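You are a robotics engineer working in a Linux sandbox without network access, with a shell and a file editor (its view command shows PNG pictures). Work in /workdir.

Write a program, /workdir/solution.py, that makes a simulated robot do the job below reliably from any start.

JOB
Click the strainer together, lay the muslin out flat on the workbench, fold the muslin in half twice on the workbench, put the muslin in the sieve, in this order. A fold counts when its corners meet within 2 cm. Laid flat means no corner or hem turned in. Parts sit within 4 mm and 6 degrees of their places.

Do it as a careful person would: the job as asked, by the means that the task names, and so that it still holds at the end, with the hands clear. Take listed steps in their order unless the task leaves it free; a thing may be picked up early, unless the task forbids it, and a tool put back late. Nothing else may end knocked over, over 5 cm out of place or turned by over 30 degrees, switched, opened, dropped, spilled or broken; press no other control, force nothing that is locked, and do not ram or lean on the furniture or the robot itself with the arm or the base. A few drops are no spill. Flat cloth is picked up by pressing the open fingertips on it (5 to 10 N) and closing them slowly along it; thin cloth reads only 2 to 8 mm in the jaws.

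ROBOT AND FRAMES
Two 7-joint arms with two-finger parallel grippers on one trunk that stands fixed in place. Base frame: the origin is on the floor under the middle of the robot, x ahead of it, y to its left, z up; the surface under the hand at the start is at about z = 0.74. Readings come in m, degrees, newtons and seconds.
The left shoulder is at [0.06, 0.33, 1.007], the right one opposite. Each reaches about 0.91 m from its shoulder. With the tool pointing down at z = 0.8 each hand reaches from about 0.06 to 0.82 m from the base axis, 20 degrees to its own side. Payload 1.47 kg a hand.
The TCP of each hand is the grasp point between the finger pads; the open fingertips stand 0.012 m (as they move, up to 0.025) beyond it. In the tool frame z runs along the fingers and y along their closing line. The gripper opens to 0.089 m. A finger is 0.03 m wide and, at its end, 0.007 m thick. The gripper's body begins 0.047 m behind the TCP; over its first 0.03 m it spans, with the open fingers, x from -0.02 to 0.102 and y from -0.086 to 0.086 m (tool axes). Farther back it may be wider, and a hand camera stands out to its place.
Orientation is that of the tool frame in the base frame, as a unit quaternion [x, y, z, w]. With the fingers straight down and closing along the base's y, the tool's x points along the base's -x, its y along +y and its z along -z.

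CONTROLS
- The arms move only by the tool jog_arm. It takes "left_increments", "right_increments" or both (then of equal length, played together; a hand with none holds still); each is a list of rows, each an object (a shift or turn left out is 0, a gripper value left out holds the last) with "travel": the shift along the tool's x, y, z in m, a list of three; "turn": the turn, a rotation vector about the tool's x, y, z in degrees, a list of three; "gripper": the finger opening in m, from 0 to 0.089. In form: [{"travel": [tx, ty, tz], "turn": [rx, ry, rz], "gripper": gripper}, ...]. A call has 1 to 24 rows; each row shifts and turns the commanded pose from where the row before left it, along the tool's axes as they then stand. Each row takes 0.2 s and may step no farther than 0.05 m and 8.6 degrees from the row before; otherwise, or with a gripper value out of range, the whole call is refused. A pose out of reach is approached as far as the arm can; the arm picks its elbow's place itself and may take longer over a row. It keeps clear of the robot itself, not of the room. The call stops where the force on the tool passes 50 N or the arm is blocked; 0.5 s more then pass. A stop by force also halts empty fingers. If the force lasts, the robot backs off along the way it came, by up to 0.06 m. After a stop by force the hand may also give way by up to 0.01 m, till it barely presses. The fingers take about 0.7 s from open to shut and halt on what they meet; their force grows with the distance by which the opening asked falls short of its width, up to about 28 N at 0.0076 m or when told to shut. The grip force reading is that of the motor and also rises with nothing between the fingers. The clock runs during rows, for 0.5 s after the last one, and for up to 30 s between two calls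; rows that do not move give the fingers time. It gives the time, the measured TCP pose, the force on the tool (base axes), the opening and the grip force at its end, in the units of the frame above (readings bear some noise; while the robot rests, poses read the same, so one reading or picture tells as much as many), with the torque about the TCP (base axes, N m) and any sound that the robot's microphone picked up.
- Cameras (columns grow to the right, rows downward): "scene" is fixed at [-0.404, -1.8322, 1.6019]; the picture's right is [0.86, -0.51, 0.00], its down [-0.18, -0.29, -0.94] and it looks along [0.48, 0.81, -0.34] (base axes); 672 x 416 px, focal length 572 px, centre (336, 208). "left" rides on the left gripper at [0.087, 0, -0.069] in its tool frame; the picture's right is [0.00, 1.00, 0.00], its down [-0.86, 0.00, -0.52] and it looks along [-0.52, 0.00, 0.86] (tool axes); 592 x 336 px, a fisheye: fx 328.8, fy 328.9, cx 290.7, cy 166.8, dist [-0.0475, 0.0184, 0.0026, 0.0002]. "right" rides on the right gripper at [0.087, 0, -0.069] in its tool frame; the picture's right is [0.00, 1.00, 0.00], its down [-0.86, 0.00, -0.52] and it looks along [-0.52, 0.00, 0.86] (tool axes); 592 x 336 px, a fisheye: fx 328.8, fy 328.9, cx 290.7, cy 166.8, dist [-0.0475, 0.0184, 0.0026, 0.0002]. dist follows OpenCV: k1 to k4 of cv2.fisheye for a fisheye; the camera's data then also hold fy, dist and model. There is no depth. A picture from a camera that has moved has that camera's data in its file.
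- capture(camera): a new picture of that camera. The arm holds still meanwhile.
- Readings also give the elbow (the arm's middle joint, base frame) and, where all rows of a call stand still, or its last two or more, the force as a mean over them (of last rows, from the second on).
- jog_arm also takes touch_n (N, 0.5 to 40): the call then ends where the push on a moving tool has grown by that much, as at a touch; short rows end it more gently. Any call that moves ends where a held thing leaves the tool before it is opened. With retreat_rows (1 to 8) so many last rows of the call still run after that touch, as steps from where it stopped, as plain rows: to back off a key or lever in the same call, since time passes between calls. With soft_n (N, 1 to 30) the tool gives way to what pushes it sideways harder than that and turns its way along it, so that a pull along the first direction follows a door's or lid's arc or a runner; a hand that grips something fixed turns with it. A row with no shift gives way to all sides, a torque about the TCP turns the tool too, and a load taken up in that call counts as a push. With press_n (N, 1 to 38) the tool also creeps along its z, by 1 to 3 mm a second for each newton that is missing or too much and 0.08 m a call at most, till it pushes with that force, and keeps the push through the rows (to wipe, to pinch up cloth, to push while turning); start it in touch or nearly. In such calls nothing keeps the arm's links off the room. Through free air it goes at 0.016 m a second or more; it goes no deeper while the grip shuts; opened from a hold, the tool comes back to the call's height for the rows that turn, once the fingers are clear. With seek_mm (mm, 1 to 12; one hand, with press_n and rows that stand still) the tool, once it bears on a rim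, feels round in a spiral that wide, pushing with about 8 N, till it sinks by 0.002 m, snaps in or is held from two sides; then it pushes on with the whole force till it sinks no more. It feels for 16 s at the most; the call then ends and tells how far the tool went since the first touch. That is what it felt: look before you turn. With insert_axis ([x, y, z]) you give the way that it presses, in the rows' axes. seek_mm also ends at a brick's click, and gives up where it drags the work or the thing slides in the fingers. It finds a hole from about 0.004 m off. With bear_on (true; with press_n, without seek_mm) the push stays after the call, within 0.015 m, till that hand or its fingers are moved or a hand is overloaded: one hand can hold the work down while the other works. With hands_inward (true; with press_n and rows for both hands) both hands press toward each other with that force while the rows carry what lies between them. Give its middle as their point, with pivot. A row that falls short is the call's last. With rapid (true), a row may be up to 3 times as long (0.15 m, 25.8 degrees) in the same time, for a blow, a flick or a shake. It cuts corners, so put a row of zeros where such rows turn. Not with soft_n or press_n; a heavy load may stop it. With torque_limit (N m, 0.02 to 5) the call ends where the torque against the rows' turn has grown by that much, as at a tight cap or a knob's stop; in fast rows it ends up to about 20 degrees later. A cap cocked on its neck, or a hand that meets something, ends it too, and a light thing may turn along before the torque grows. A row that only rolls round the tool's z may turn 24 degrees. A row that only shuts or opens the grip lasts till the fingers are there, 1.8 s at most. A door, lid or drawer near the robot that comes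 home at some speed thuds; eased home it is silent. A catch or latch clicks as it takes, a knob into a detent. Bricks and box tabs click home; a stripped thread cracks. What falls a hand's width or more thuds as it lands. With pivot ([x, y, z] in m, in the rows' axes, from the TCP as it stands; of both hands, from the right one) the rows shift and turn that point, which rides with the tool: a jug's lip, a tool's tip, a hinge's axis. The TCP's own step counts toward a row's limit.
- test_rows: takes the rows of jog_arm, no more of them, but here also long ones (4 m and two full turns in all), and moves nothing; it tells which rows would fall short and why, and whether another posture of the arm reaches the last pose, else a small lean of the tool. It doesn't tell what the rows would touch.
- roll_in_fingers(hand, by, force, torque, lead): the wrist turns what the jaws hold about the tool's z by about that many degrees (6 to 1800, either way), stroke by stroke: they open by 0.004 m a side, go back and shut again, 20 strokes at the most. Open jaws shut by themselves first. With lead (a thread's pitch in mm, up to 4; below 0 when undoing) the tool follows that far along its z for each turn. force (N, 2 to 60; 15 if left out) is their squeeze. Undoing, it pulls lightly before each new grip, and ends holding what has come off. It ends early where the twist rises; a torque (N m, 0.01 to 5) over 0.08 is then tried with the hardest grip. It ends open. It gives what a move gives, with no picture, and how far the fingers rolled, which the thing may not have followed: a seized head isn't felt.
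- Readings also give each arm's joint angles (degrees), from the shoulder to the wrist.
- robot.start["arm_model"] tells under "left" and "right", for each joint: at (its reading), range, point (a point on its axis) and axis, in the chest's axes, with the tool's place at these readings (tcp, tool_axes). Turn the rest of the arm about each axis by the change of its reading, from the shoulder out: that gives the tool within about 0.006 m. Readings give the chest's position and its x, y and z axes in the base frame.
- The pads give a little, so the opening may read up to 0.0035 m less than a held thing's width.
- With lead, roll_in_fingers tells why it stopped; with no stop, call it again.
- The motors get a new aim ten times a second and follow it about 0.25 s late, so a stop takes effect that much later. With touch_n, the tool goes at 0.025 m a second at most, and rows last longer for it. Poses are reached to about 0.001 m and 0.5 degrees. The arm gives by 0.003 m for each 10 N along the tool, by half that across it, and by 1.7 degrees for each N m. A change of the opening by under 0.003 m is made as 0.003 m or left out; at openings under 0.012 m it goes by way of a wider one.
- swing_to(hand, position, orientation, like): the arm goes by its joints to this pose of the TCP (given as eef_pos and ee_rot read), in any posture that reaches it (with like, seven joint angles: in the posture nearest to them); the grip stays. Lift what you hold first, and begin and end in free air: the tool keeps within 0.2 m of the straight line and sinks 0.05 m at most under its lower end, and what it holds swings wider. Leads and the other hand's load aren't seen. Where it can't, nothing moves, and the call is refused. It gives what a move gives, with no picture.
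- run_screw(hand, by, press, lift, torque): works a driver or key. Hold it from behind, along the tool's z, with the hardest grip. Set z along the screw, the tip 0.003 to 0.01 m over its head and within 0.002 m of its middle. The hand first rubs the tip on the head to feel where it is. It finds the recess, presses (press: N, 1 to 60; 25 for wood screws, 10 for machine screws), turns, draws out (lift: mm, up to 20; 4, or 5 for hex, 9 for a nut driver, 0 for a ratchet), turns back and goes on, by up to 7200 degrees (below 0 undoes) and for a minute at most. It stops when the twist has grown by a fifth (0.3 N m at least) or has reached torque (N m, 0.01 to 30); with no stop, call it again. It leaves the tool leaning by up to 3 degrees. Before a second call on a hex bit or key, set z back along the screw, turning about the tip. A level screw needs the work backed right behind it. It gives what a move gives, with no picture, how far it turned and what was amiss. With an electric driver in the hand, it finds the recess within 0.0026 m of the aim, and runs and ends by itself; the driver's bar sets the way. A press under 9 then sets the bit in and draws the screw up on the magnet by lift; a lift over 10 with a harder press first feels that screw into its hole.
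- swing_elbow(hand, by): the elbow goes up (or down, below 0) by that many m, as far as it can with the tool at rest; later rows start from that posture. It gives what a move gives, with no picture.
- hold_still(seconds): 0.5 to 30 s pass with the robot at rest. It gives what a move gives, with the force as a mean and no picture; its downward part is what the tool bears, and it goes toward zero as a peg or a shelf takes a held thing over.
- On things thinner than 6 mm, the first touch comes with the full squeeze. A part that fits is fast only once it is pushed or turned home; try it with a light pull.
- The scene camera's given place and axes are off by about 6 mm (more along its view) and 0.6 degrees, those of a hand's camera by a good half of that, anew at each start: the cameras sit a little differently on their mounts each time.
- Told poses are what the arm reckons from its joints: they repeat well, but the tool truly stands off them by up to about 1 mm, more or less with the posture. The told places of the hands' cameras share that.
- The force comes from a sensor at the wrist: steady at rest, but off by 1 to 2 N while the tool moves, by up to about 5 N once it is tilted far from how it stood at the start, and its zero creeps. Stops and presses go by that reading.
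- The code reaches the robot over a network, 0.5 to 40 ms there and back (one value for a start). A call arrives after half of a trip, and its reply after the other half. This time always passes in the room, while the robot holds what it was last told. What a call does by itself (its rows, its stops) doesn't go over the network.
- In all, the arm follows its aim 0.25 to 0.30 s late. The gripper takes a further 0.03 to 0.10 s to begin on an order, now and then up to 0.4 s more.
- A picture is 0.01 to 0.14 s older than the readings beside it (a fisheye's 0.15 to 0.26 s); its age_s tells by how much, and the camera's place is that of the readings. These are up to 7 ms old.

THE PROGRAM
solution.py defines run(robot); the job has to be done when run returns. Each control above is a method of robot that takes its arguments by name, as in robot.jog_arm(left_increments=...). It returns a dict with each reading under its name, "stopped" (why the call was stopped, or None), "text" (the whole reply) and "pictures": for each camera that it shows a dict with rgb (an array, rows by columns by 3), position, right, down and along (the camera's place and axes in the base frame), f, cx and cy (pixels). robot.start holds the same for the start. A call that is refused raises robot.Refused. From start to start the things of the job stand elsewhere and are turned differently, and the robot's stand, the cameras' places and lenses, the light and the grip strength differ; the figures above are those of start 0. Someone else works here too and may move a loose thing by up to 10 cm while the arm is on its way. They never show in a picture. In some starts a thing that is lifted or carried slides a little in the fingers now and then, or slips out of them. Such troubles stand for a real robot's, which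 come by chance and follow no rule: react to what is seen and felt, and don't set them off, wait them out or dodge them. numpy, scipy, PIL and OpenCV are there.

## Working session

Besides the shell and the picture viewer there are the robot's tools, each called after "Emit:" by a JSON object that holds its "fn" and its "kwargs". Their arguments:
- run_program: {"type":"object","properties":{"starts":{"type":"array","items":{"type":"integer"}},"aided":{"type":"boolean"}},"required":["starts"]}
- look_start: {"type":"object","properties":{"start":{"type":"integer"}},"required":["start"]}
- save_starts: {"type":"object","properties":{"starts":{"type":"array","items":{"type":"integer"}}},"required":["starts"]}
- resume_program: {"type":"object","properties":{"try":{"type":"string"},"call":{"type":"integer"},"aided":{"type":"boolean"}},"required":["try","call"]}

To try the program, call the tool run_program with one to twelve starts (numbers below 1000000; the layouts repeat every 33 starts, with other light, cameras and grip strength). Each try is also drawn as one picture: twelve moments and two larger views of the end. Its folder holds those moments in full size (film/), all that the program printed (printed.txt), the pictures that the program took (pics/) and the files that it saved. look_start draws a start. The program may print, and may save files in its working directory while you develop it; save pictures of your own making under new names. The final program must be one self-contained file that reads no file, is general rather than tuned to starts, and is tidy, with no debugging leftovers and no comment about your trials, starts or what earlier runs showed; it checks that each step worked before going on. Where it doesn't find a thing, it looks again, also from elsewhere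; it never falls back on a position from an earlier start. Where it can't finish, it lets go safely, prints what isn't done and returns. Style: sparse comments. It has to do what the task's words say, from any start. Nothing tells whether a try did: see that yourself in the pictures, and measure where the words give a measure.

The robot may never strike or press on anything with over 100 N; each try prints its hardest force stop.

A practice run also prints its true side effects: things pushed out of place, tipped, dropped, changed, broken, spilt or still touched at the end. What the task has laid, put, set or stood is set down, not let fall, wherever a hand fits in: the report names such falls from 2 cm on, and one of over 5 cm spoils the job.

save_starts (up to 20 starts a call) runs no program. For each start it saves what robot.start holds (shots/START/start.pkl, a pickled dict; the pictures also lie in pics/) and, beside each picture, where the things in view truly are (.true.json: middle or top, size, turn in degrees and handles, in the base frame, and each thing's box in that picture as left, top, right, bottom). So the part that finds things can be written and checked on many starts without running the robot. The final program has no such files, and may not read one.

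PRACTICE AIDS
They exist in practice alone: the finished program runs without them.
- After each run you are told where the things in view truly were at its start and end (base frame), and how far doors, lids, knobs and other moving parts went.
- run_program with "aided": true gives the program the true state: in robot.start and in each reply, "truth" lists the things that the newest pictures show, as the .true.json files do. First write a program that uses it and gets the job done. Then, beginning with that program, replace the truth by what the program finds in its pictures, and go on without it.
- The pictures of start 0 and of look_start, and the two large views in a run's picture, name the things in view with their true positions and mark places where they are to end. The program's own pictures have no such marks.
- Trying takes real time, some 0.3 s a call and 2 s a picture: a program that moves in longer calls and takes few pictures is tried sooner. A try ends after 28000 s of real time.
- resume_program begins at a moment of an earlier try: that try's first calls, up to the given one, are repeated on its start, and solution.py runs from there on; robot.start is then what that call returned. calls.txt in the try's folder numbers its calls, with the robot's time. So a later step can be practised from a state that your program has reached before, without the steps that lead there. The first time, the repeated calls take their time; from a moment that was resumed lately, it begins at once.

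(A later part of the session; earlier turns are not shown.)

Emit:
{"fn": "run_program", "kwargs": {"starts": [1125,1224,1294,1296,1297,1316,1319,1289,1002,1301,1302,1303], "aided": true}}

```text
start 1125: the program ran to its end; ended at 879 s after 504 calls; force stops 0; side effects: none; picture: runs/094_start1125/film.png
truly, at the start (base frame, m): catch basin middle [0.479, -0.273, 0.758], turned -87.0 degrees; mesh tray middle [0.651, 0.402, 0.773], turned 78.0 degrees; drain plug middle [0.355, 0.357, 0.757], turned -61.0 degrees; stand leg middle [0.456, 0.464, 0.79], turned 0.0 degrees; stand leg middle [0.359, 0.22, 0.781], turned 165.0 degrees; stand leg middle [0.51, 0.236, 0.79], turned 153.0 degrees; stand leg middle [0.356, 0.44, 0.751], turned -93.0 degrees; muslin middle [0.71, -0.287, 0.761], its own corners [[0.803, -0.225, 0.741], [0.767, -0.337, 0.741], [0.716, -0.436, 0.758], [0.587, -0.213, 0.766]], 34% lying open; workbench top [0.73, 0.3, 0.74], turned -90.0 degrees; sieve top [0.651, 0.402, 0.767], turned 78.0 degrees; strainer board middle [0.576, 0.352, 0.751], turned -94.0 degrees
truly, at the end (base frame, m): catch basin middle [0.479, -0.324, 0.758], turned -90.0 degrees; mesh tray middle [0.48, -0.323, 0.84], turned 0.0 degrees; stand leg middle [0.397, -0.243, 0.787], turned -45.0 degrees; stand leg middle [0.561, -0.406, 0.787], turned 151.0 degrees; stand leg middle [0.397, -0.407, 0.787], turned 108.0 degrees; stand leg middle [0.561, -0.242, 0.787], turned 70.0 degrees; muslin middle [0.483, -0.325, 0.837], its own corners [[0.402, -0.251, 0.839], [0.406, -0.25, 0.835], [0.41, -0.244, 0.836], [0.406, -0.246, 0.839]], 27% lying open; sieve top [0.48, -0.323, 0.835], turned -90.0 degrees; strainer board middle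 [0.576, 0.352, 0.751], turned -94.0 degrees

start 1224: the program ran to its end; ended at 868 s after 505 calls; force stops 0; side effects: none; picture: runs/094_start1224/film.png
truly, at the start (base frame, m): catch basin middle [0.479, -0.273, 0.758], turned -87.0 degrees; mesh tray middle [0.651, 0.402, 0.773], turned 78.0 degrees; drain plug middle [0.355, 0.357, 0.757], turned -61.0 degrees; stand leg middle [0.456, 0.464, 0.79], turned 0.0 degrees; stand leg middle [0.359, 0.22, 0.781], turned 165.0 degrees; stand leg middle [0.51, 0.236, 0.79], turned 153.0 degrees; stand leg middle [0.356, 0.44, 0.751], turned -93.0 degrees; muslin middle [0.71, -0.287, 0.761], its own corners [[0.803, -0.225, 0.741], [0.767, -0.337, 0.741], [0.716, -0.436, 0.758], [0.587, -0.213, 0.766]], 34% lying open; workbench top [0.73, 0.3, 0.74], turned -90.0 degrees; sieve top [0.651, 0.402, 0.767], turned 78.0 degrees; strainer board middle [0.576, 0.352, 0.751], turned -94.0 degrees
truly, at the end (base frame, m): catch basin middle [0.478, -0.324, 0.758], turned -89.0 degrees; mesh tray middle [0.48, -0.324, 0.84], turned 0.0 degrees; stand leg middle [0.396, -0.242, 0.787], turned -60.0 degrees; stand leg middle [0.56, -0.241, 0.787], turned 69.0 degrees; muslin middle [0.486, -0.329, 0.837], its own corners [[0.402, -0.26, 0.837], [0.409, -0.256, 0.835], [0.404, -0.251, 0.836], [0.409, -0.254, 0.837]], 27% lying open; workbench top [0.73, 0.3, 0.74], turned -90.0 degrees; sieve top [0.48, -0.324, 0.835], turned -90.0 degrees; strainer board middle [0.576, 0.352, 0.751], turned -94.0 degrees

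start 1294: the program ran to its end; ended at 825 s after 480 calls; force stops 0; side effects: none; picture: runs/094_start1294/film.png
truly, at the start (base frame, m): catch basin middle [0.373, -0.278, 0.758], turned -96.0 degrees; mesh tray middle [0.542, 0.324, 0.773], turned -176.0 degrees; drain plug middle [0.372, 0.362, 0.766], turned 169.0 degrees; stand leg middle [0.347, 0.491, 0.79], turned -60.0 degrees; stand leg middle [0.313, 0.399, 0.79], turned -170.0 degrees; stand leg middle [0.281, 0.35, 0.79], turned -53.0 degrees; stand leg middle [0.336, 0.25, 0.79], turned 113.0 degrees; muslin middle [0.611, -0.288, 0.76], its own corners [[0.703, -0.225, 0.741], [0.667, -0.337, 0.741], [0.616, -0.435, 0.761], [0.49, -0.223, 0.759]], 33% lying open; workbench top [0.63, 0.3, 0.74], turned -90.0 degrees; sieve top [0.542, 0.324, 0.767], turned -176.0 degrees; strainer board middle [0.451, 0.353, 0.751], turned -99.0 degrees; strainer leaflet middle [0.808, 0.068, 0.873], turned -90.0 degrees
truly, at the end (base frame, m): catch basin middle [0.48, -0.324, 0.758], turned -90.0 degrees; mesh tray middle [0.481, -0.324, 0.84], turned -180.0 degrees; stand leg middle [0.562, -0.242, 0.787], turned -121.0 degrees; stand leg middle [0.398, -0.243, 0.787], turned 130.0 degrees; stand leg middle [0.562, -0.406, 0.787], turned -98.0 degrees; stand leg middle [0.398, -0.407, 0.787], turned 68.0 degrees; muslin middle [0.488, -0.326, 0.837], its own corners [[0.402, -0.256, 0.838], [0.412, -0.254, 0.835], [0.411, -0.25, 0.836], [0.409, -0.25, 0.837]], 27% lying open; workbench top [0.63, 0.3, 0.74], turned -90.0 degrees; sieve top [0.481, -0.324, 0.835], turned -90.0 degrees; strainer board middle [0.451, 0.353, 0.751], turned -99.0 degrees

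start 1296: the program ran to its end; ended at 782 s after 464 calls; force stops 0; side effects: none; picture: runs/094_start1296/film.png
truly, at the start (base frame, m): catch basin middle [0.369, -0.297, 0.758], turned -91.0 degrees; mesh tray middle [0.507, 0.458, 0.769], turned -100.0 degrees; drain plug middle [0.298, 0.296, 0.766], turned -138.0 degrees; stand leg middle [0.399, 0.246, 0.79], turned 129.0 degrees; stand leg middle [0.388, 0.289, 0.79], turned 115.0 degrees; stand leg middle [0.324, 0.494, 0.781], turned -28.0 degrees; stand leg middle [0.471, 0.292, 0.79], turned -115.0 degrees; muslin middle [0.611, -0.288, 0.76], its own corners [[0.703, -0.225, 0.741], [0.667, -0.337, 0.741], [0.613, -0.439, 0.756], [0.481, -0.223, 0.746]], 34% lying open; workbench top [0.63, 0.3, 0.74], turned -90.0 degrees; sieve top [0.507, 0.458, 0.764], turned -100.0 degrees; strainer board middle [0.455, 0.355, 0.751], turned -90.0 degrees
truly, at the end (base frame, m): catch basin middle [0.478, -0.325, 0.758], turned -90.0 degrees; mesh tray middle [0.479, -0.325, 0.84], turned -180.0 degrees; stand leg middle [0.56, -0.243, 0.787], turned -88.0 degrees; stand leg middle [0.396, -0.243, 0.787], turned -160.0 degrees; muslin middle [0.483, -0.329, 0.837], its own corners [[0.404, -0.258, 0.837], [0.411, -0.251, 0.835], [0.408, -0.247, 0.836], [0.408, -0.251, 0.837]], 27% lying open; workbench top [0.63, 0.3, 0.74], turned -90.0 degrees; sieve top [0.479, -0.325, 0.835], turned -90.0 degrees; strainer board middle [0.455, 0.355, 0.751], turned -90.0 degrees

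start 1297: the program ran to its end; ended at 977 s after 582 calls; force stops 0; side effects: none; picture: runs/094_start1297/film.png
truly, at the start (base frame, m): catch basin middle [0.373, -0.298, 0.758], turned -94.0 degrees; mesh tray middle [0.533, 0.383, 0.773], turned 159.0 degrees; drain plug middle [0.341, 0.471, 0.766], turned 77.0 degrees; stand leg middle [0.266, 0.467, 0.79], turned -72.0 degrees; stand leg middle [0.326, 0.369, 0.79], turned 84.0 degrees; stand leg middle [0.355, 0.246, 0.79], turned 35.0 degrees; stand leg middle [0.353, 0.32, 0.79], turned 92.0 degrees; muslin middle [0.611, -0.288, 0.76], its own corners [[0.703, -0.225, 0.741], [0.667, -0.337, 0.741], [0.617, -0.438, 0.753], [0.49, -0.217, 0.757]], 34% lying open; workbench top [0.63, 0.3, 0.74], turned -90.0 degrees; sieve top [0.533, 0.383, 0.767], turned 159.0 degrees; strainer board middle [0.445, 0.347, 0.751], turned -92.0 degrees
truly, at the end (base frame, m): catch basin middle [0.48, -0.325, 0.758], turned -90.0 degrees; mesh tray middle [0.481, -0.325, 0.84], turned 90.0 degrees; stand leg middle [0.397, -0.243, 0.787], turned -146.0 degrees; stand leg middle [0.561, -0.242, 0.787], turned -35.0 degrees; muslin middle [0.486, -0.332, 0.837], its own corners [[0.405, -0.262, 0.835], [0.412, -0.256, 0.835], [0.409, -0.252, 0.836], [0.414, -0.257, 0.838]], 27% lying open; workbench top [0.63, 0.3, 0.74], turned -90.0 degrees; sieve top [0.481, -0.325, 0.835], turned -90.0 degrees; strainer board middle [0.445, 0.347, 0.751], turned -92.0 degrees
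trying again: stopped in row 13 (left hand): the held thing left the tool; the commanded pose is now the measured one
trying again: stopped in row 9 (left hand): the held thing left the tool; the commanded pose is now the measured one

start 1316: the program ran to its end; ended at 1053 s after 614 calls; force stops 0; side effects: none; picture: runs/094_start1316/film.png
truly, at the start (base frame, m): catch basin middle [0.38, -0.236, 0.758], turned -92.0 degrees; mesh tray middle [0.536, 0.461, 0.769], turned 104.0 degrees; drain plug middle [0.281, 0.359, 0.756], turned -101.0 degrees; stand leg middle [0.597, 0.32, 0.79], turned 98.0 degrees; stand leg middle [0.27, 0.268, 0.751], turned 99.0 degrees; stand leg middle [0.357, 0.303, 0.79], turned 36.0 degrees; stand leg middle [0.352, 0.366, 0.79], turned 85.0 degrees; muslin middle [0.612, -0.287, 0.759], its own corners [[0.702, -0.224, 0.741], [0.667, -0.337, 0.741], [0.617, -0.439, 0.751], [0.491, -0.205, 0.756]], 34% lying open; workbench top [0.63, 0.3, 0.74], turned -90.0 degrees; sieve top [0.536, 0.461, 0.764], turned 104.0 degrees; strainer board middle [0.48, 0.379, 0.751], turned -78.0 degrees; strainer leaflet middle [0.83, 0.132, 0.873], turned -92.0 degrees
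truly, at the end (base frame, m): catch basin middle [0.478, -0.324, 0.758], turned -90.0 degrees; mesh tray middle [0.479, -0.324, 0.84], turned 0.0 degrees; stand leg middle [0.395, -0.242, 0.787], turned 52.0 degrees; stand leg middle [0.559, -0.241, 0.787], turned 104.0 degrees; muslin middle [0.486, -0.324, 0.837], its own corners [[0.404, -0.255, 0.836], [0.411, -0.253, 0.835], [0.41, -0.246, 0.836], [0.41, -0.248, 0.837]], 27% lying open; workbench top [0.63, 0.3, 0.74], turned -90.0 degrees; sieve top [0.479, -0.324, 0.835], turned -90.0 degrees; strainer board middle [0.48, 0.379, 0.751], turned -78.0 degrees
trying again: stopped in row 6 (left hand): the held thing left the tool; the commanded pose is now the measured one
trying again: stopped in row 6 (left hand): the held thing left the tool; the commanded pose is now the measured one

start 1319: the program ran to its end; ended at 1025 s after 607 calls; force stops 0; side effects: none; picture: runs/094_start1319/film.png
truly, at the start (base frame, m): catch basin middle [0.366, -0.158, 0.758], turned -90.0 degrees; mesh tray middle [0.55, 0.393, 0.769], turned 75.0 degrees; drain plug middle [0.298, 0.494, 0.766], turned 126.0 degrees; stand leg middle [0.347, 0.444, 0.79], turned -93.0 degrees; stand leg middle [0.271, 0.593, 0.781], turned 58.0 degrees; stand leg middle [0.348, 0.324, 0.79], turned 3.0 degrees; stand leg middle [0.32, 0.398, 0.79], turned 39.0 degrees; muslin middle [0.611, -0.188, 0.759], its own corners [[0.703, -0.125, 0.741], [0.667, -0.237, 0.741], [0.618, -0.339, 0.752], [0.48, -0.122, 0.742]], 35% lying open; workbench top [0.63, 0.4, 0.74], turned -90.0 degrees; sieve top [0.55, 0.393, 0.764], turned 75.0 degrees
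truly, at the end (base frame, m): catch basin middle [0.477, -0.225, 0.758], turned -90.0 degrees; mesh tray middle [0.478, -0.224, 0.84], turned 0.0 degrees; stand leg middle [0.394, -0.143, 0.787], turned -169.0 degrees; stand leg middle [0.558, -0.142, 0.787], turned 65.0 degrees; stand leg middle [0.395, -0.307, 0.787], turned -56.0 degrees; stand leg middle [0.559, -0.306, 0.787], turned -21.0 degrees; muslin middle [0.485, -0.229, 0.837], its own corners [[0.404, -0.155, 0.837], [0.408, -0.156, 0.835], [0.404, -0.155, 0.836], [0.412, -0.149, 0.837]], 26% lying open; workbench top [0.63, 0.4, 0.74], turned -90.0 degrees; sieve top [0.478, -0.224, 0.835], turned -90.0 degrees; strainer board middle [0.453, 0.438, 0.751], turned -90.0 degrees
truly, parts that move: light switch rocker turns from -7 (shut) to 7 (open) degrees: 7 at the start, 7 to 7 on the way, 7 at the end
trying again: stopped in row 10 (left hand): the held thing left the tool; the commanded pose is now the measured one
trying again: the leg did not click in

start 1289: the program ran to its end; ended at 819 s after 472 calls; force stops 0; side effects: none; picture: runs/094_start1289/film.png
truly, at the start (base frame, m): catch basin middle [0.52, -0.145, 0.758], turned -83.0 degrees; mesh tray middle [0.713, 0.388, 0.769], turned 89.0 degrees; drain plug middle [0.631, 0.539, 0.766], turned -17.0 degrees; stand leg middle [0.542, 0.548, 0.79], turned -2.0 degrees; stand leg middle [0.571, 0.46, 0.79], turned 176.0 degrees; stand leg middle [0.398, 0.591, 0.751], turned -90.0 degrees; stand leg middle [0.411, 0.384, 0.781], turned 101.0 degrees; muslin middle [0.761, -0.187, 0.76], its own corners [[0.853, -0.125, 0.741], [0.817, -0.237, 0.741], [0.764, -0.337, 0.76], [0.629, -0.12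, 0.741]], 34% lying open; workbench top [0.78, 0.4, 0.74], turned -90.0 degrees; sieve top [0.713, 0.388, 0.764], turned 89.0 degrees; strainer board middle [0.629, 0.447, 0.751], turned -89.0 degrees
truly, at the end (base frame, m): catch basin middle [0.502, -0.223, 0.758], turned -90.0 degrees; mesh tray middle [0.503, -0.223, 0.84], turned 90.0 degrees; stand leg middle [0.419, -0.142, 0.787], turned -61.0 degrees; stand leg middle [0.584, -0.305, 0.787], turned 132.0 degrees; stand leg middle [0.583, -0.141, 0.787], turned 124.0 degrees; stand leg middle [0.42, -0.306, 0.787], turned 41.0 degrees; muslin middle [0.507, -0.231, 0.838], its own corners [[0.431, -0.15, 0.837], [0.433, -0.158, 0.835], [0.433, -0.154, 0.836], [0.432, -0.147, 0.837]], 26% lying open; workbench top [0.78, 0.4, 0.74], turned -90.0 degrees; sieve top [0.503, -0.223, 0.835], turned -90.0 degrees; strainer board middle [0.629, 0.447, 0.751], turned -89.0 degrees

start 1002: the program ran to its end; ended at 894 s after 502 calls; force stops 0; side effects: none; picture: runs/094_start1002/film.png
truly, at the start (base frame, m): catch basin middle [0.419, -0.261, 0.758], turned -84.0 degrees; mesh tray middle [0.564, 0.269, 0.769], turned -99.0 degrees; drain plug middle [0.293, 0.352, 0.753], turned 94.0 degrees; stand leg middle [0.425, 0.453, 0.79], turned 41.0 degrees; stand leg middle [0.473, 0.457, 0.79], turned -19.0 degrees; stand leg middle [0.374, 0.542, 0.781], turned 126.0 degrees; stand leg middle [0.375, 0.43, 0.79], turned -6.0 degrees; muslin middle [0.661, -0.238, 0.759], its own corners [[0.753, -0.175, 0.741], [0.717, -0.287, 0.741], [0.668, -0.389, 0.752], [0.53, -0.172, 0.742]], 35% lying open; workbench top [0.68, 0.35, 0.74], turned -90.0 degrees; sieve top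 [0.564, 0.269, 0.764], turned -99.0 degrees; strainer board middle [0.505, 0.405, 0.751], turned -90.0 degrees; strainer leaflet middle [0.865, 0.176, 0.873], turned -86.0 degrees
truly, at the end (base frame, m): catch basin middle [0.478, -0.275, 0.758], turned -90.0 degrees; mesh tray middle [0.479, -0.275, 0.84], turned -90.0 degrees; stand leg middle [0.396, -0.194, 0.787], turned -79.0 degrees; stand leg middle [0.56, -0.193, 0.787], turned 67.0 degrees; muslin middle [0.482, -0.278, 0.837], its own corners [[0.403, -0.202, 0.838], [0.409, -0.204, 0.835], [0.406, -0.198, 0.836], [0.406, -0.198, 0.837]], 26% lying open; workbench top [0.68, 0.35, 0.74], turned -90.0 degrees; sieve top [0.479, -0.275, 0.835], turned -90.0 degrees; strainer board middle [0.505, 0.405, 0.751], turned -90.0 degrees

start 1301: the program ran to its end; ended at 816 s after 471 calls; force stops 0; side effects: none; picture: runs/094_start1301/film.png
truly, at the start (base frame, m): catch basin middle [0.421, -0.212, 0.758], turned -91.0 degrees; mesh tray middle [0.606, 0.398, 0.769], turned 1.0 degrees; drain plug middle [0.408, 0.288, 0.766], turned -171.0 degrees; stand leg middle [0.409, 0.518, 0.751], turned 151.0 degrees; stand leg middle [0.36, 0.469, 0.751], turned -161.0 degrees; stand leg middle [0.375, 0.339, 0.79], turned 92.0 degrees; stand leg middle [0.313, 0.318, 0.781], turned 28.0 degrees; muslin middle [0.661, -0.237, 0.76], its own corners [[0.753, -0.175, 0.741], [0.717, -0.287, 0.741], [0.666, -0.388, 0.755], [0.532, -0.17, 0.748]], 34% lying open; workbench top [0.68, 0.35, 0.74], turned -90.0 degrees; sieve top [0.606, 0.398, 0.764], turned 1.0 degrees; strainer board middle [0.535, 0.306, 0.751], turned -89.0 degrees
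truly, at the end (base frame, m): catch basin middle [0.478, -0.275, 0.758], turned -90.0 degrees; mesh tray middle [0.479, -0.274, 0.84], turned -90.0 degrees; stand leg middle [0.395, -0.193, 0.787], turned 151.0 degrees; stand leg middle [0.559, -0.192, 0.787], turned 62.0 degrees; stand leg middle [0.56, -0.356, 0.787], turned 47.0 degrees; stand leg middle [0.396, -0.357, 0.787], turned -17.0 degrees; muslin middle [0.483, -0.274, 0.837], its own corners [[0.401, -0.204, 0.836], [0.407, -0.198, 0.835], [0.407, -0.196, 0.836], [0.403, -0.199, 0.837]], 27% lying open; workbench top [0.68, 0.35, 0.74], turned -90.0 degrees; sieve top [0.479, -0.274, 0.835], turned -90.0 degrees; strainer board middle [0.535, 0.306, 0.751], turned -89.0 degrees

start 1302: the program ran to its end; ended at 798 s after 463 calls; force stops 0; side effects: none; picture: runs/094_start1302/film.png
truly, at the start (base frame, m): catch basin middle [0.417, -0.297, 0.758], turned -87.0 degrees; mesh tray middle [0.601, 0.312, 0.773], turned -83.0 degrees; drain plug middle [0.423, 0.393, 0.757], turned 174.0 degrees; stand leg middle [0.339, 0.306, 0.79], turned 75.0 degrees; stand leg middle [0.355, 0.115, 0.781], turned -6.0 degrees; stand leg middle [0.41, 0.252, 0.79], turned 51.0 degrees; stand leg middle [0.413, 0.332, 0.79], turned 52.0 degrees; muslin middle [0.661, -0.388, 0.759], its own corners [[0.753, -0.326, 0.741], [0.717, -0.437, 0.741], [0.665, -0.538, 0.757], [0.531, -0.317, 0.742]], 35% lying open; workbench top [0.68, 0.2, 0.74], turned -90.0 degrees; sieve top [0.601, 0.312, 0.767], turned -83.0 degrees; strainer board middle [0.505, 0.255, 0.751], turned -90.0 degrees
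truly, at the end (base frame, m): catch basin middle [0.478, -0.424, 0.758], turned -90.0 degrees; mesh tray middle [0.479, -0.423, 0.84], turned -90.0 degrees; stand leg middle [0.396, -0.342, 0.787], turned 30.0 degrees; stand leg middle [0.397, -0.506, 0.787], turned -35.0 degrees; stand leg middle [0.561, -0.505, 0.787], turned 12.0 degrees; stand leg middle [0.56, -0.341, 0.787], turned 23.0 degrees; muslin middle [0.481, -0.426, 0.837], its own corners [[0.404, -0.351, 0.837], [0.401, -0.352, 0.835], [0.404, -0.349, 0.836], [0.407, -0.348, 0.837]], 26% lying open; workbench top [0.68, 0.2, 0.74], turned -90.0 degrees; sieve top [0.479, -0.423, 0.835], turned -90.0 degrees; strainer board middle [0.505, 0.255, 0.751], turned -90.0 degrees

start 1303: the program ran to its end; ended at 812 s after 467 calls; force stops 0; side effects: none; picture: runs/094_start1303/film.png
truly, at the start (base frame, m): catch basin middle [0.408, -0.144, 0.758], turned -91.0 degrees; mesh tray middle [0.605, 0.517, 0.773], turned 177.0 degrees; drain plug middle [0.322, 0.587, 0.757], turned 13.0 degrees; stand leg middle [0.404, 0.567, 0.79], turned 39.0 degrees; stand leg middle [0.341, 0.524, 0.79], turned -31.0 degrees; stand leg middle [0.569, 0.346, 0.79], turned 38.0 degrees; stand leg middle [0.429, 0.354, 0.79], turned -122.0 degrees; muslin middle [0.66, -0.187, 0.759], its own corners [[0.753, -0.125, 0.741], [0.717, -0.237, 0.741], [0.667, -0.339, 0.754], [0.53, -0.121, 0.742]], 35% lying open; workbench top [0.68, 0.4, 0.74], turned -90.0 degrees; sieve top [0.605, 0.517, 0.767], turned 177.0 degrees
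truly, at the end (base frame, m): catch basin middle [0.478, -0.226, 0.758], turned -90.0 degrees; mesh tray middle [0.479, -0.225, 0.84], turned 90.0 degrees; stand leg middle [0.559, -0.143, 0.787], turned -20.0 degrees; stand leg middle [0.395, -0.144, 0.787], turned -107.0 degrees; stand leg middle [0.56, -0.307, 0.787], turned -7.0 degrees; stand leg middle [0.396, -0.308, 0.787], turned 178.0 degrees; muslin middle [0.482, -0.23, 0.837], its own corners [[0.409, -0.155, 0.838], [0.411, -0.152, 0.835], [0.407, -0.147, 0.836], [0.409, -0.15, 0.837]], 27% lying open; workbench top [0.68, 0.4, 0.74], turned -90.0 degrees; sieve top [0.479, -0.225, 0.835], turned -90.0 degrees; strainer board middle [0.519, 0.469, 0.751], turned -89.0 degrees
```

```bash
cd /workdir; python3 t43.py '094'; cp -r src keep/src_094; cat src/a_base.py src/b_view.py
```

```text
094 1002 [-2 -2  1 -7] [6 3 6 3 8 0] [-6  2 -3  6 -3  6] gaps 8 8 7
094 1125 [-2 -1 -4 -9] [ 5  1  9 -3  8 -3] [-4 -1  4  6  0  4] gaps 9 9 11
094 1224 [-5  3  1 -3] [-2  2  3  3  2 -5] [-7 -4 -5  5  0  2] gaps 8 8 9
094 1289 [ 1 -2 -2 -8] [12  1  8  0 15  0] [-2  8  0  4 -1 11] gaps 15 15 11
094 1294 [-5 -2 -3 -6] [ 2  3  5 -1  5 -2] [-10  -2  -1   4  -3   4] gaps 6 8 11
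094 1296 [-4  0 -1 -6] [-2  2  5  0  2 -3] [-7 -7 -3  4 -3  0] gaps 7 9 12
094 1297 [-9  1  0 -4] [-3  1  3  1  0 -7] [-7 -6 -3  4  2 -1] gaps 9 10 11
094 1301 [-1 -2 -1 -5] [-2  5  4  2  2  2] [-6 -6  0  2 -4 -1] gaps 7 8 10
094 1302 [-4 -2 -1 -8] [ 4 -1  6  1  6 -6] [3 1 3 3 6 4] gaps 8 8 7
094 1303 [-1  0  5 -4] [0 2 3 6 4 0] [-2 -3 -4  5 -2  2] gaps 7 6 8
094 1316 [-4 -1 -4 -9] [ 2  1  5  0  3 -4] [-7 -2 -1  7 -1  5] gaps 5 9 11
094 1319 [-8  2  4 -2] [ 3  0  1  5  8 -8] [-4  1 -4  1  4  7] gaps 15 13 10
[-3.7 -0.5 -0.4 -5.9] [2.8 1.7 2.7 2.3]
[ 2.1  1.7  4.8  1.4  5.2 -3. ] [4.2 1.5 2.2 2.4 3.9 3. ]
[-4.9 -1.6 -1.4  4.2 -0.4  3.6] [3.3 4.  2.7 1.6 2.9 3.4]
"""Clicks the strainer together, lays the muslin flat, folds it twice and puts it in the sieve."""
from collections import namedtuple
from contextlib import suppress
from functools import cache, cached_property
from itertools import permutations, product

import cv2
import numpy as np
from scipy import ndimage
from scipy.spatial.transform import Rotation

HANDS = ('left', 'right')
BENCH = 0.74
BOARD = BENCH + 0.009
OPEN = 0.089
UP = np.array([0.0, 0.0, 1.0])
DOWN = np.diag([-1.0, 1.0, -1.0])
WRIST = 0.247
CAMERA = np.array([0.087, 0.0, -0.069])


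class Failed(Exception):
    """A step did not work."""


class Short(Failed):
    """An arm did not get where it was sent."""


# ---------------------------------------------------------------- geometry

def norm(v):
    return np.linalg.norm(v, axis=-1)


def unit(v):
    v = np.asarray(v, float)
    return v / np.maximum(norm(v), 1e-12)[..., None]


def xyz(p, z):
    p = np.asarray(p, float)[..., :2]
    return np.concatenate([p, np.broadcast_to(z, p.shape[:-1])[..., None]], -1)


def heading(v):
    return np.degrees(np.arctan2(v[1], v[0]))


def toward(degrees):
    return np.array([np.cos(np.radians(degrees)), np.sin(np.radians(degrees)), 0.0])


def wrap(degrees, period=360):
    return (degrees + period / 2) % period - period / 2


def turn(vector):
    return cv2.Rodrigues(np.radians(np.asarray(vector, float)))[0]


def turn_of(R):
    return Rotation.from_matrix(R).as_rotvec(degrees=True)


def spin(degrees):
    return turn(UP * degrees)


def swing(a, b):
    """Rotation vector of the shortest turn from direction a to direction b."""
    axis = np.cross(a, b)
    return unit(axis) * np.degrees(np.arctan2(norm(axis), np.dot(a, b)))


def ori(yaw, pitch=0.0, roll=0.0):
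    return spin(yaw) @ DOWN @ turn([0, pitch, 0]) @ turn([roll, 0, 0])


def tip(opening):
    """How far the fingertips stand beyond the TCP."""
    return np.sqrt(0.055 ** 2 - (0.0355 - (OPEN - opening) / 2) ** 2) - 0.030


def lattice(*axes):
    return np.stack(np.meshgrid(*axes, indexing='ij'), -1).reshape(-1, len(axes)).astype(float)


def cylinder(radius, *heights):
    return np.array([toward(a) * radius + UP * z for z in heights for a in range(0, 360, 15)])


def slab(half, *heights):
    return lattice([-half, half], [-half, half], heights)


class Kind:
    """A sort of part: convex pieces about its z axis, its colour, and the tilts it can rest at."""

    def __init__(self, name, colour, pieces, rests=(0,)):
        self.name, self.colour, self.pieces, self.rests = name, colour, pieces, rests
        self.points = np.concatenate(pieces)
        self.length = self.points[:, 2].max()


BASIN = Kind('basin', 'blue', [slab(0.110, 0, 0.036)])
TRAY = Kind('tray', 'green', [slab(0.112, 0.014, 0.048)])
LEG = Kind('leg', 'white', [cylinder(0.008, 0, 0.022), cylinder(0.011, 0.022, 0.070), cylinder(0.0055, 0.070, 0.082)],
           (0, 90))
PLUG = Kind('plug', 'red', [cylinder(0.008, 0, 0.010), cylinder(0.015, 0.010, 0.015), cylinder(0.0075, 0.015, 0.034)],
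            (0, 52, 113))
PLANK = Kind('board', 'tan', [lattice([-0.1825, 0.1825], [-0.125, 0.125], [0.008, 0.009])])
HAND = Kind('hand', None, [lattice([-0.02, 0.02], [-0.06, 0.06], [-0.05, 0.03]), cylinder(0.075, -0.12, -0.32),
                           lattice([-0.03, 0.125], [-0.095, 0.095], [-0.04, -0.13])])
RINGS = np.array([[-0.157, -0.097, 0], [-0.157, 0, 0], [-0.157, 0.097, 0], [-0.109, -0.051, 0], [-0.109, 0.051, 0]])
SOCKETS = np.r_[[[0, 0, 0.006]], slab(0.082, 0.006)]
TRAY_SEAT = 0.076
MESH = 0.018
SIDE = 0.33


class Body:
    def __init__(self, kind, p, R, match=0.0):
        self.kind, self.p, self.R, self.match = kind, np.asarray(p, float), R, match

    def place(self, points):
        return np.asarray(points) @ self.R.T + self.p

    def moved(self, shift=(0, 0, 0), vector=(0, 0, 0)):
        T = turn(vector)
        return Body(self.kind, self.centre + shift + T @ (self.p - self.centre), T @ self.R, self.match)

    @property
    def centre(self):
        return self.p + self.axis * self.kind.length / 2

    @property
    def axis(self):
        return self.R[:, 2]

    @property
    def tilt(self):
        return np.degrees(np.arccos(np.clip(self.axis[2], -1, 1)))

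    @property
    def yaw(self):
        return heading(self.R[:, 0])


# ---------------------------------------------------------------- seeing

def ramp(x, low, high):
    return np.clip((x - low) / (high - low), 0, 1).astype(np.float32)


def sample(image, uv, outside=0.0):
    flat = np.reshape(uv, (-1, 2))
    values = ndimage.map_coordinates(image, [flat[:, 1], flat[:, 0]], order=1, cval=outside)
    return values.reshape(np.shape(uv)[:-1])


def fill_hull(image, points, value):
    hull = cv2.convexHull(np.round(np.clip(points, -4000, 4000) * 16).astype(np.int32))
    cv2.fillConvexPoly(image, hull, value, shift=4)


class Camera:
    """What has been learnt about a hand camera: its offset on the mount and how it renders the wood."""

    def __init__(self):
        self.offset = np.zeros(6)
        self.wood = None


class View:
    """A fisheye picture with its camera and the hand that took it."""

    def __init__(self, picture, camera, tcp, tool, opening):
        self.rgb = np.asarray(picture['rgb'], np.float32)
        self.camera, self.tcp, self.tool, self.opening = camera, tcp, tool, opening
        self.told = np.array(picture['position'], float), np.array([picture[k] for k in ('right', 'down', 'along')]).T
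        self.f = np.array([picture['f'], picture['fy']])
        self.c = np.array([picture['cx'], picture['cy']])
        self.lens = np.r_[np.array(picture['dist'])[::-1], 1]
        if camera.wood is None:
            camera.wood = self.wood_tint()

    def pose(self):
        p, R = self.told
        return p + R @ self.camera.offset[:3], R @ turn(self.camera.offset[3:])

    def project(self, points):
        p, R = self.pose()
        q = (np.asarray(points, float) - p) @ R
        r = np.maximum(norm(q[..., :2]), 1e-9)
        angle = np.minimum(np.arctan2(r, q[..., 2]), 1.6)
        return q[..., :2] * (angle * np.polyval(self.lens, angle ** 2) / r)[..., None] * self.f + self.c

    @cached_property
    def clear(self):
        """1 where the fingers do not hide the scene."""
        mask = np.zeros(self.rgb.shape[:2], np.float32)
        mask[2:-2, 2:-2] = 1
        inner, end = self.opening / 2 - 0.004, tip(self.opening)
        for side in (-1, 1):
            finger = np.r_[lattice([-0.017, 0.017], [side * inner, side * (inner + 0.015)], [end + 0.004]),
                           lattice([-0.019, 0.019], [side * inner, side * (inner + 0.030)], [end - 0.060])]
            fill_hull(mask, self.project(finger @ self.tool.T + self.tcp), 0)
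        return mask

    @cached_property
    def tint(self):
        """Blue against red, and green against both."""
        r, g, b = np.moveaxis(np.log(cv2.GaussianBlur(self.rgb, (0, 0), 0.7) + 6), 2, 0)
        return b - r, g - (r + b) / 2

    def wood_tint(self):
        pale, green = self.tint
        warm = (pale < -0.55) & (green > 0) & (green < 0.2) & (self.rgb[..., 0] > np.median(self.rgb[..., 0]))
        return np.median(pale[warm]), np.median(green[warm])

    @cached_property
    def pale(self):
        return self.tint[0] - self.camera.wood[0]

    @cached_property
    def greenish(self):
        return self.tint[1] - self.camera.wood[1]

    @cached_property
    def blue(self):
        return ramp(self.pale, 0.5, 1.3) * ramp(self.rgb[..., 2], 4, 14)

    @cached_property
    def green(self):
        return ramp(self.greenish + self.pale / 2, 0.15, 0.65) * ramp(self.greenish, 0.0, 0.12)

    @cached_property
    def red(self):
        return ramp(-self.greenish - self.pale / 2, 0.10, 0.60)

    @cached_property
    def light(self):
        return cv2.GaussianBlur(self.rgb[..., 2], (0, 0), 0.7) / np.float32(np.percentile(self.rgb[..., 0], 75))

    @cached_property
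    def white(self):
        return ramp(self.pale, 0, 0.9) * ramp(self.light, 0.1, 0.4) * ramp(-self.pale, -1.6, -1.1)

    @cached_property
    def plastic(self):
        return ramp(self.pale, 0.35, 0.70) * ramp(self.light, 0.3, 0.6) * ramp(-self.pale, -1.45, -1.15)

    @cached_property
    def tan(self):
        return ramp(self.pale, -0.1, 0.5)

    @cached_property
    def cloth(self):
        return ramp(self.pale + 2 * self.greenish, 0.15, 0.50)

    @cached_property
    def yellow(self):
        return self.greenish - self.pale / 2

    @cached_property
    def tone(self):
        return np.log(self.rgb[..., 1] + 6)

    @cached_property
    def detail(self):
        """The blue channel without its soft shadows."""
        level = np.log(cv2.GaussianBlur(self.rgb[..., 2], (0, 0), 0.8) + 10) + self.pale / 2
        return level - cv2.GaussianBlur(level, (0, 0), 3)

    def visible(self, blockers=()):
        mask = self.clear.copy()
        for body in blockers:
            for piece in body.kind.pieces:
                points = body.place(piece)
                fill_hull(mask, self.project(((points[:, None] + points[::1 + len(points) // 9]) / 2).reshape(-1, 3)), 0)
        return cv2.erode(mask, np.ones((5, 5))) if blockers else mask

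    def outline(self, body):
        """Points on the body's silhouette, in its own frame, and their outward normals in the picture."""
        eye, axes = self.pose()
        facing = turn(swing(axes[:, 2], unit(body.centre - eye))) @ axes

        def flat(points):
            q = (body.place(points) - eye) @ facing
            return q[:, :2] / np.maximum(q[:, 2:], 0.01) * self.f[0]

        rings = [p[cv2.convexHull(flat(p).astype(np.float32), returnPoints=False)[:, 0]] for p in body.kind.pieces]
        hulls = [flat(ring) for ring in rings]
        points, tangents = [], []
        for ring, hull in zip(rings, hulls):
            ends = np.cumsum(norm(np.roll(hull, -1, 0) - hull))
            at = np.interp(np.arange(0.5, ends[-1], max(2.0, ends[-1] / 160)), np.r_[0, ends], np.arange(len(ends) + 1))
            along = (np.roll(ring, -1, 0) - ring)[at.astype(int)]
            on = ring[at.astype(int)] + along * (at % 1)[:, None]
            keep = np.ones(len(on), bool)
            for other in hulls:
                if other is not hull:
                    out = unit(np.roll(other, -1, 0) - other)[:, ::-1] * [1, -1]
                    keep &= ((flat(on)[:, None] - other) * out).sum(2).max(1) > 1.0
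            points.append(on[keep])
            tangents.append(unit(along[keep]))
        points, tangents = np.concatenate(points), np.concatenate(tangents)
        along = self.project(body.place(points + tangents * 1e-4)) - self.project(body.place(points))
        return points, unit(along)[:, ::-1] * [1, -1]


def find_edges(view, colour, visible, uv, normals, reach):
    """Along each normal: how far off the colour ends, how clearly, and whether that is in sight."""
    steps = np.arange(-reach - 4, reach + 4.1, 0.5)
    line = uv[:, None] + normals[:, None] * steps[:, None]

    def slope(image, width):
        return ndimage.gaussian_filter1d(sample(image, line), width, axis=1, order=1, mode='nearest')

    fall = np.maximum(-slope(getattr(view, colour), 3.0) * 9, 0)
    sharp = norm(np.stack([slope(view.rgb[..., k], 1.3) for k in range(3)], -1)) * np.minimum(fall, 0.5)
    best = (sharp * np.exp(-0.5 * (steps / reach) ** 2))[:, 7:-7].argmax(1) + 7
    rows = np.arange(len(uv))
    a, b, c = (sharp[rows, best + k] for k in (-1, 0, 1))
    offset = steps[best] + 0.5 * np.clip((c - a) / np.maximum(4 * b - 2 * a - 2 * c, 1e-6), -1, 1)
    near = np.abs(steps - offset[:, None] / 2) < np.abs(offset[:, None]) / 2 + 3
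    return offset, fall[rows, best], (sample(visible, line) > 0.99).all(1, where=near)


def fit(body, views, freedom='xyzuvw', reaches=(10, 5, 2.5, 2), blockers=(), calibrate=False):
    """Moves the body (x, y, z: shifts; u, v, w: turns) till its silhouette lies on the edges in all views."""
    scale = np.array([0.001, 0.001, 0.001, 1, 1, 1])
    free = ['xyzuvw'.index(k) for k in freedom] + list(range(6, 13 if calibrate else 7))
    stiffness = np.array([0.05] * 6 + [4, 0.5, 0.5, 0.5, 5, 5, 5])[free]
    masks = [view.visible(blockers) for view in views]
    camera = views[0].camera
    for reach in reaches:
        pairs, weights, seen = [], [], 0
        for view, mask in zip(views, masks):
            points, normals = view.outline(body)
            uv = view.project(body.place(points))
            offset, strength, shown = find_edges(view, body.kind.colour, mask, uv, normals, reach)
            good = shown & (strength > 0.08)
            seen += shown.sum()
            pairs.append((view, points[good], normals[good], (uv + normals * offset[:, None])[good]))
            weights.extend(np.minimum(strength[good] / 0.4, 1))
        if len(weights) < 12:
            return Body(body.kind, body.p, body.R)

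        def misfit(x):
            camera.offset = x[7:] * scale
            moved = body.moved(x[:3] * 0.001, x[3:6])
            return np.concatenate([((v.project(moved.place(p)) - e) * n).sum(1) for v, p, n, e in pairs]) + x[6]

        x = np.r_[np.zeros(7), camera.offset / scale]
        errors = misfit(x)
        J = np.array([misfit(x + np.eye(13)[k] * 0.01) - errors for k in free]).T / 0.01
        for _ in range(6):
            w = weights / np.hypot(1, errors / (reach / 3))
            x[free] -= np.linalg.lstsq(np.r_[J * w[:, None], np.diag(stiffness)],
                                       np.r_[errors * w, x[free] * stiffness], rcond=None)[0]
            errors = misfit(x)
        body = body.moved(x[:3] * 0.001, x[3:6])
        body.match = (np.abs(errors) < 1.2).sum() / seen
    return body
```

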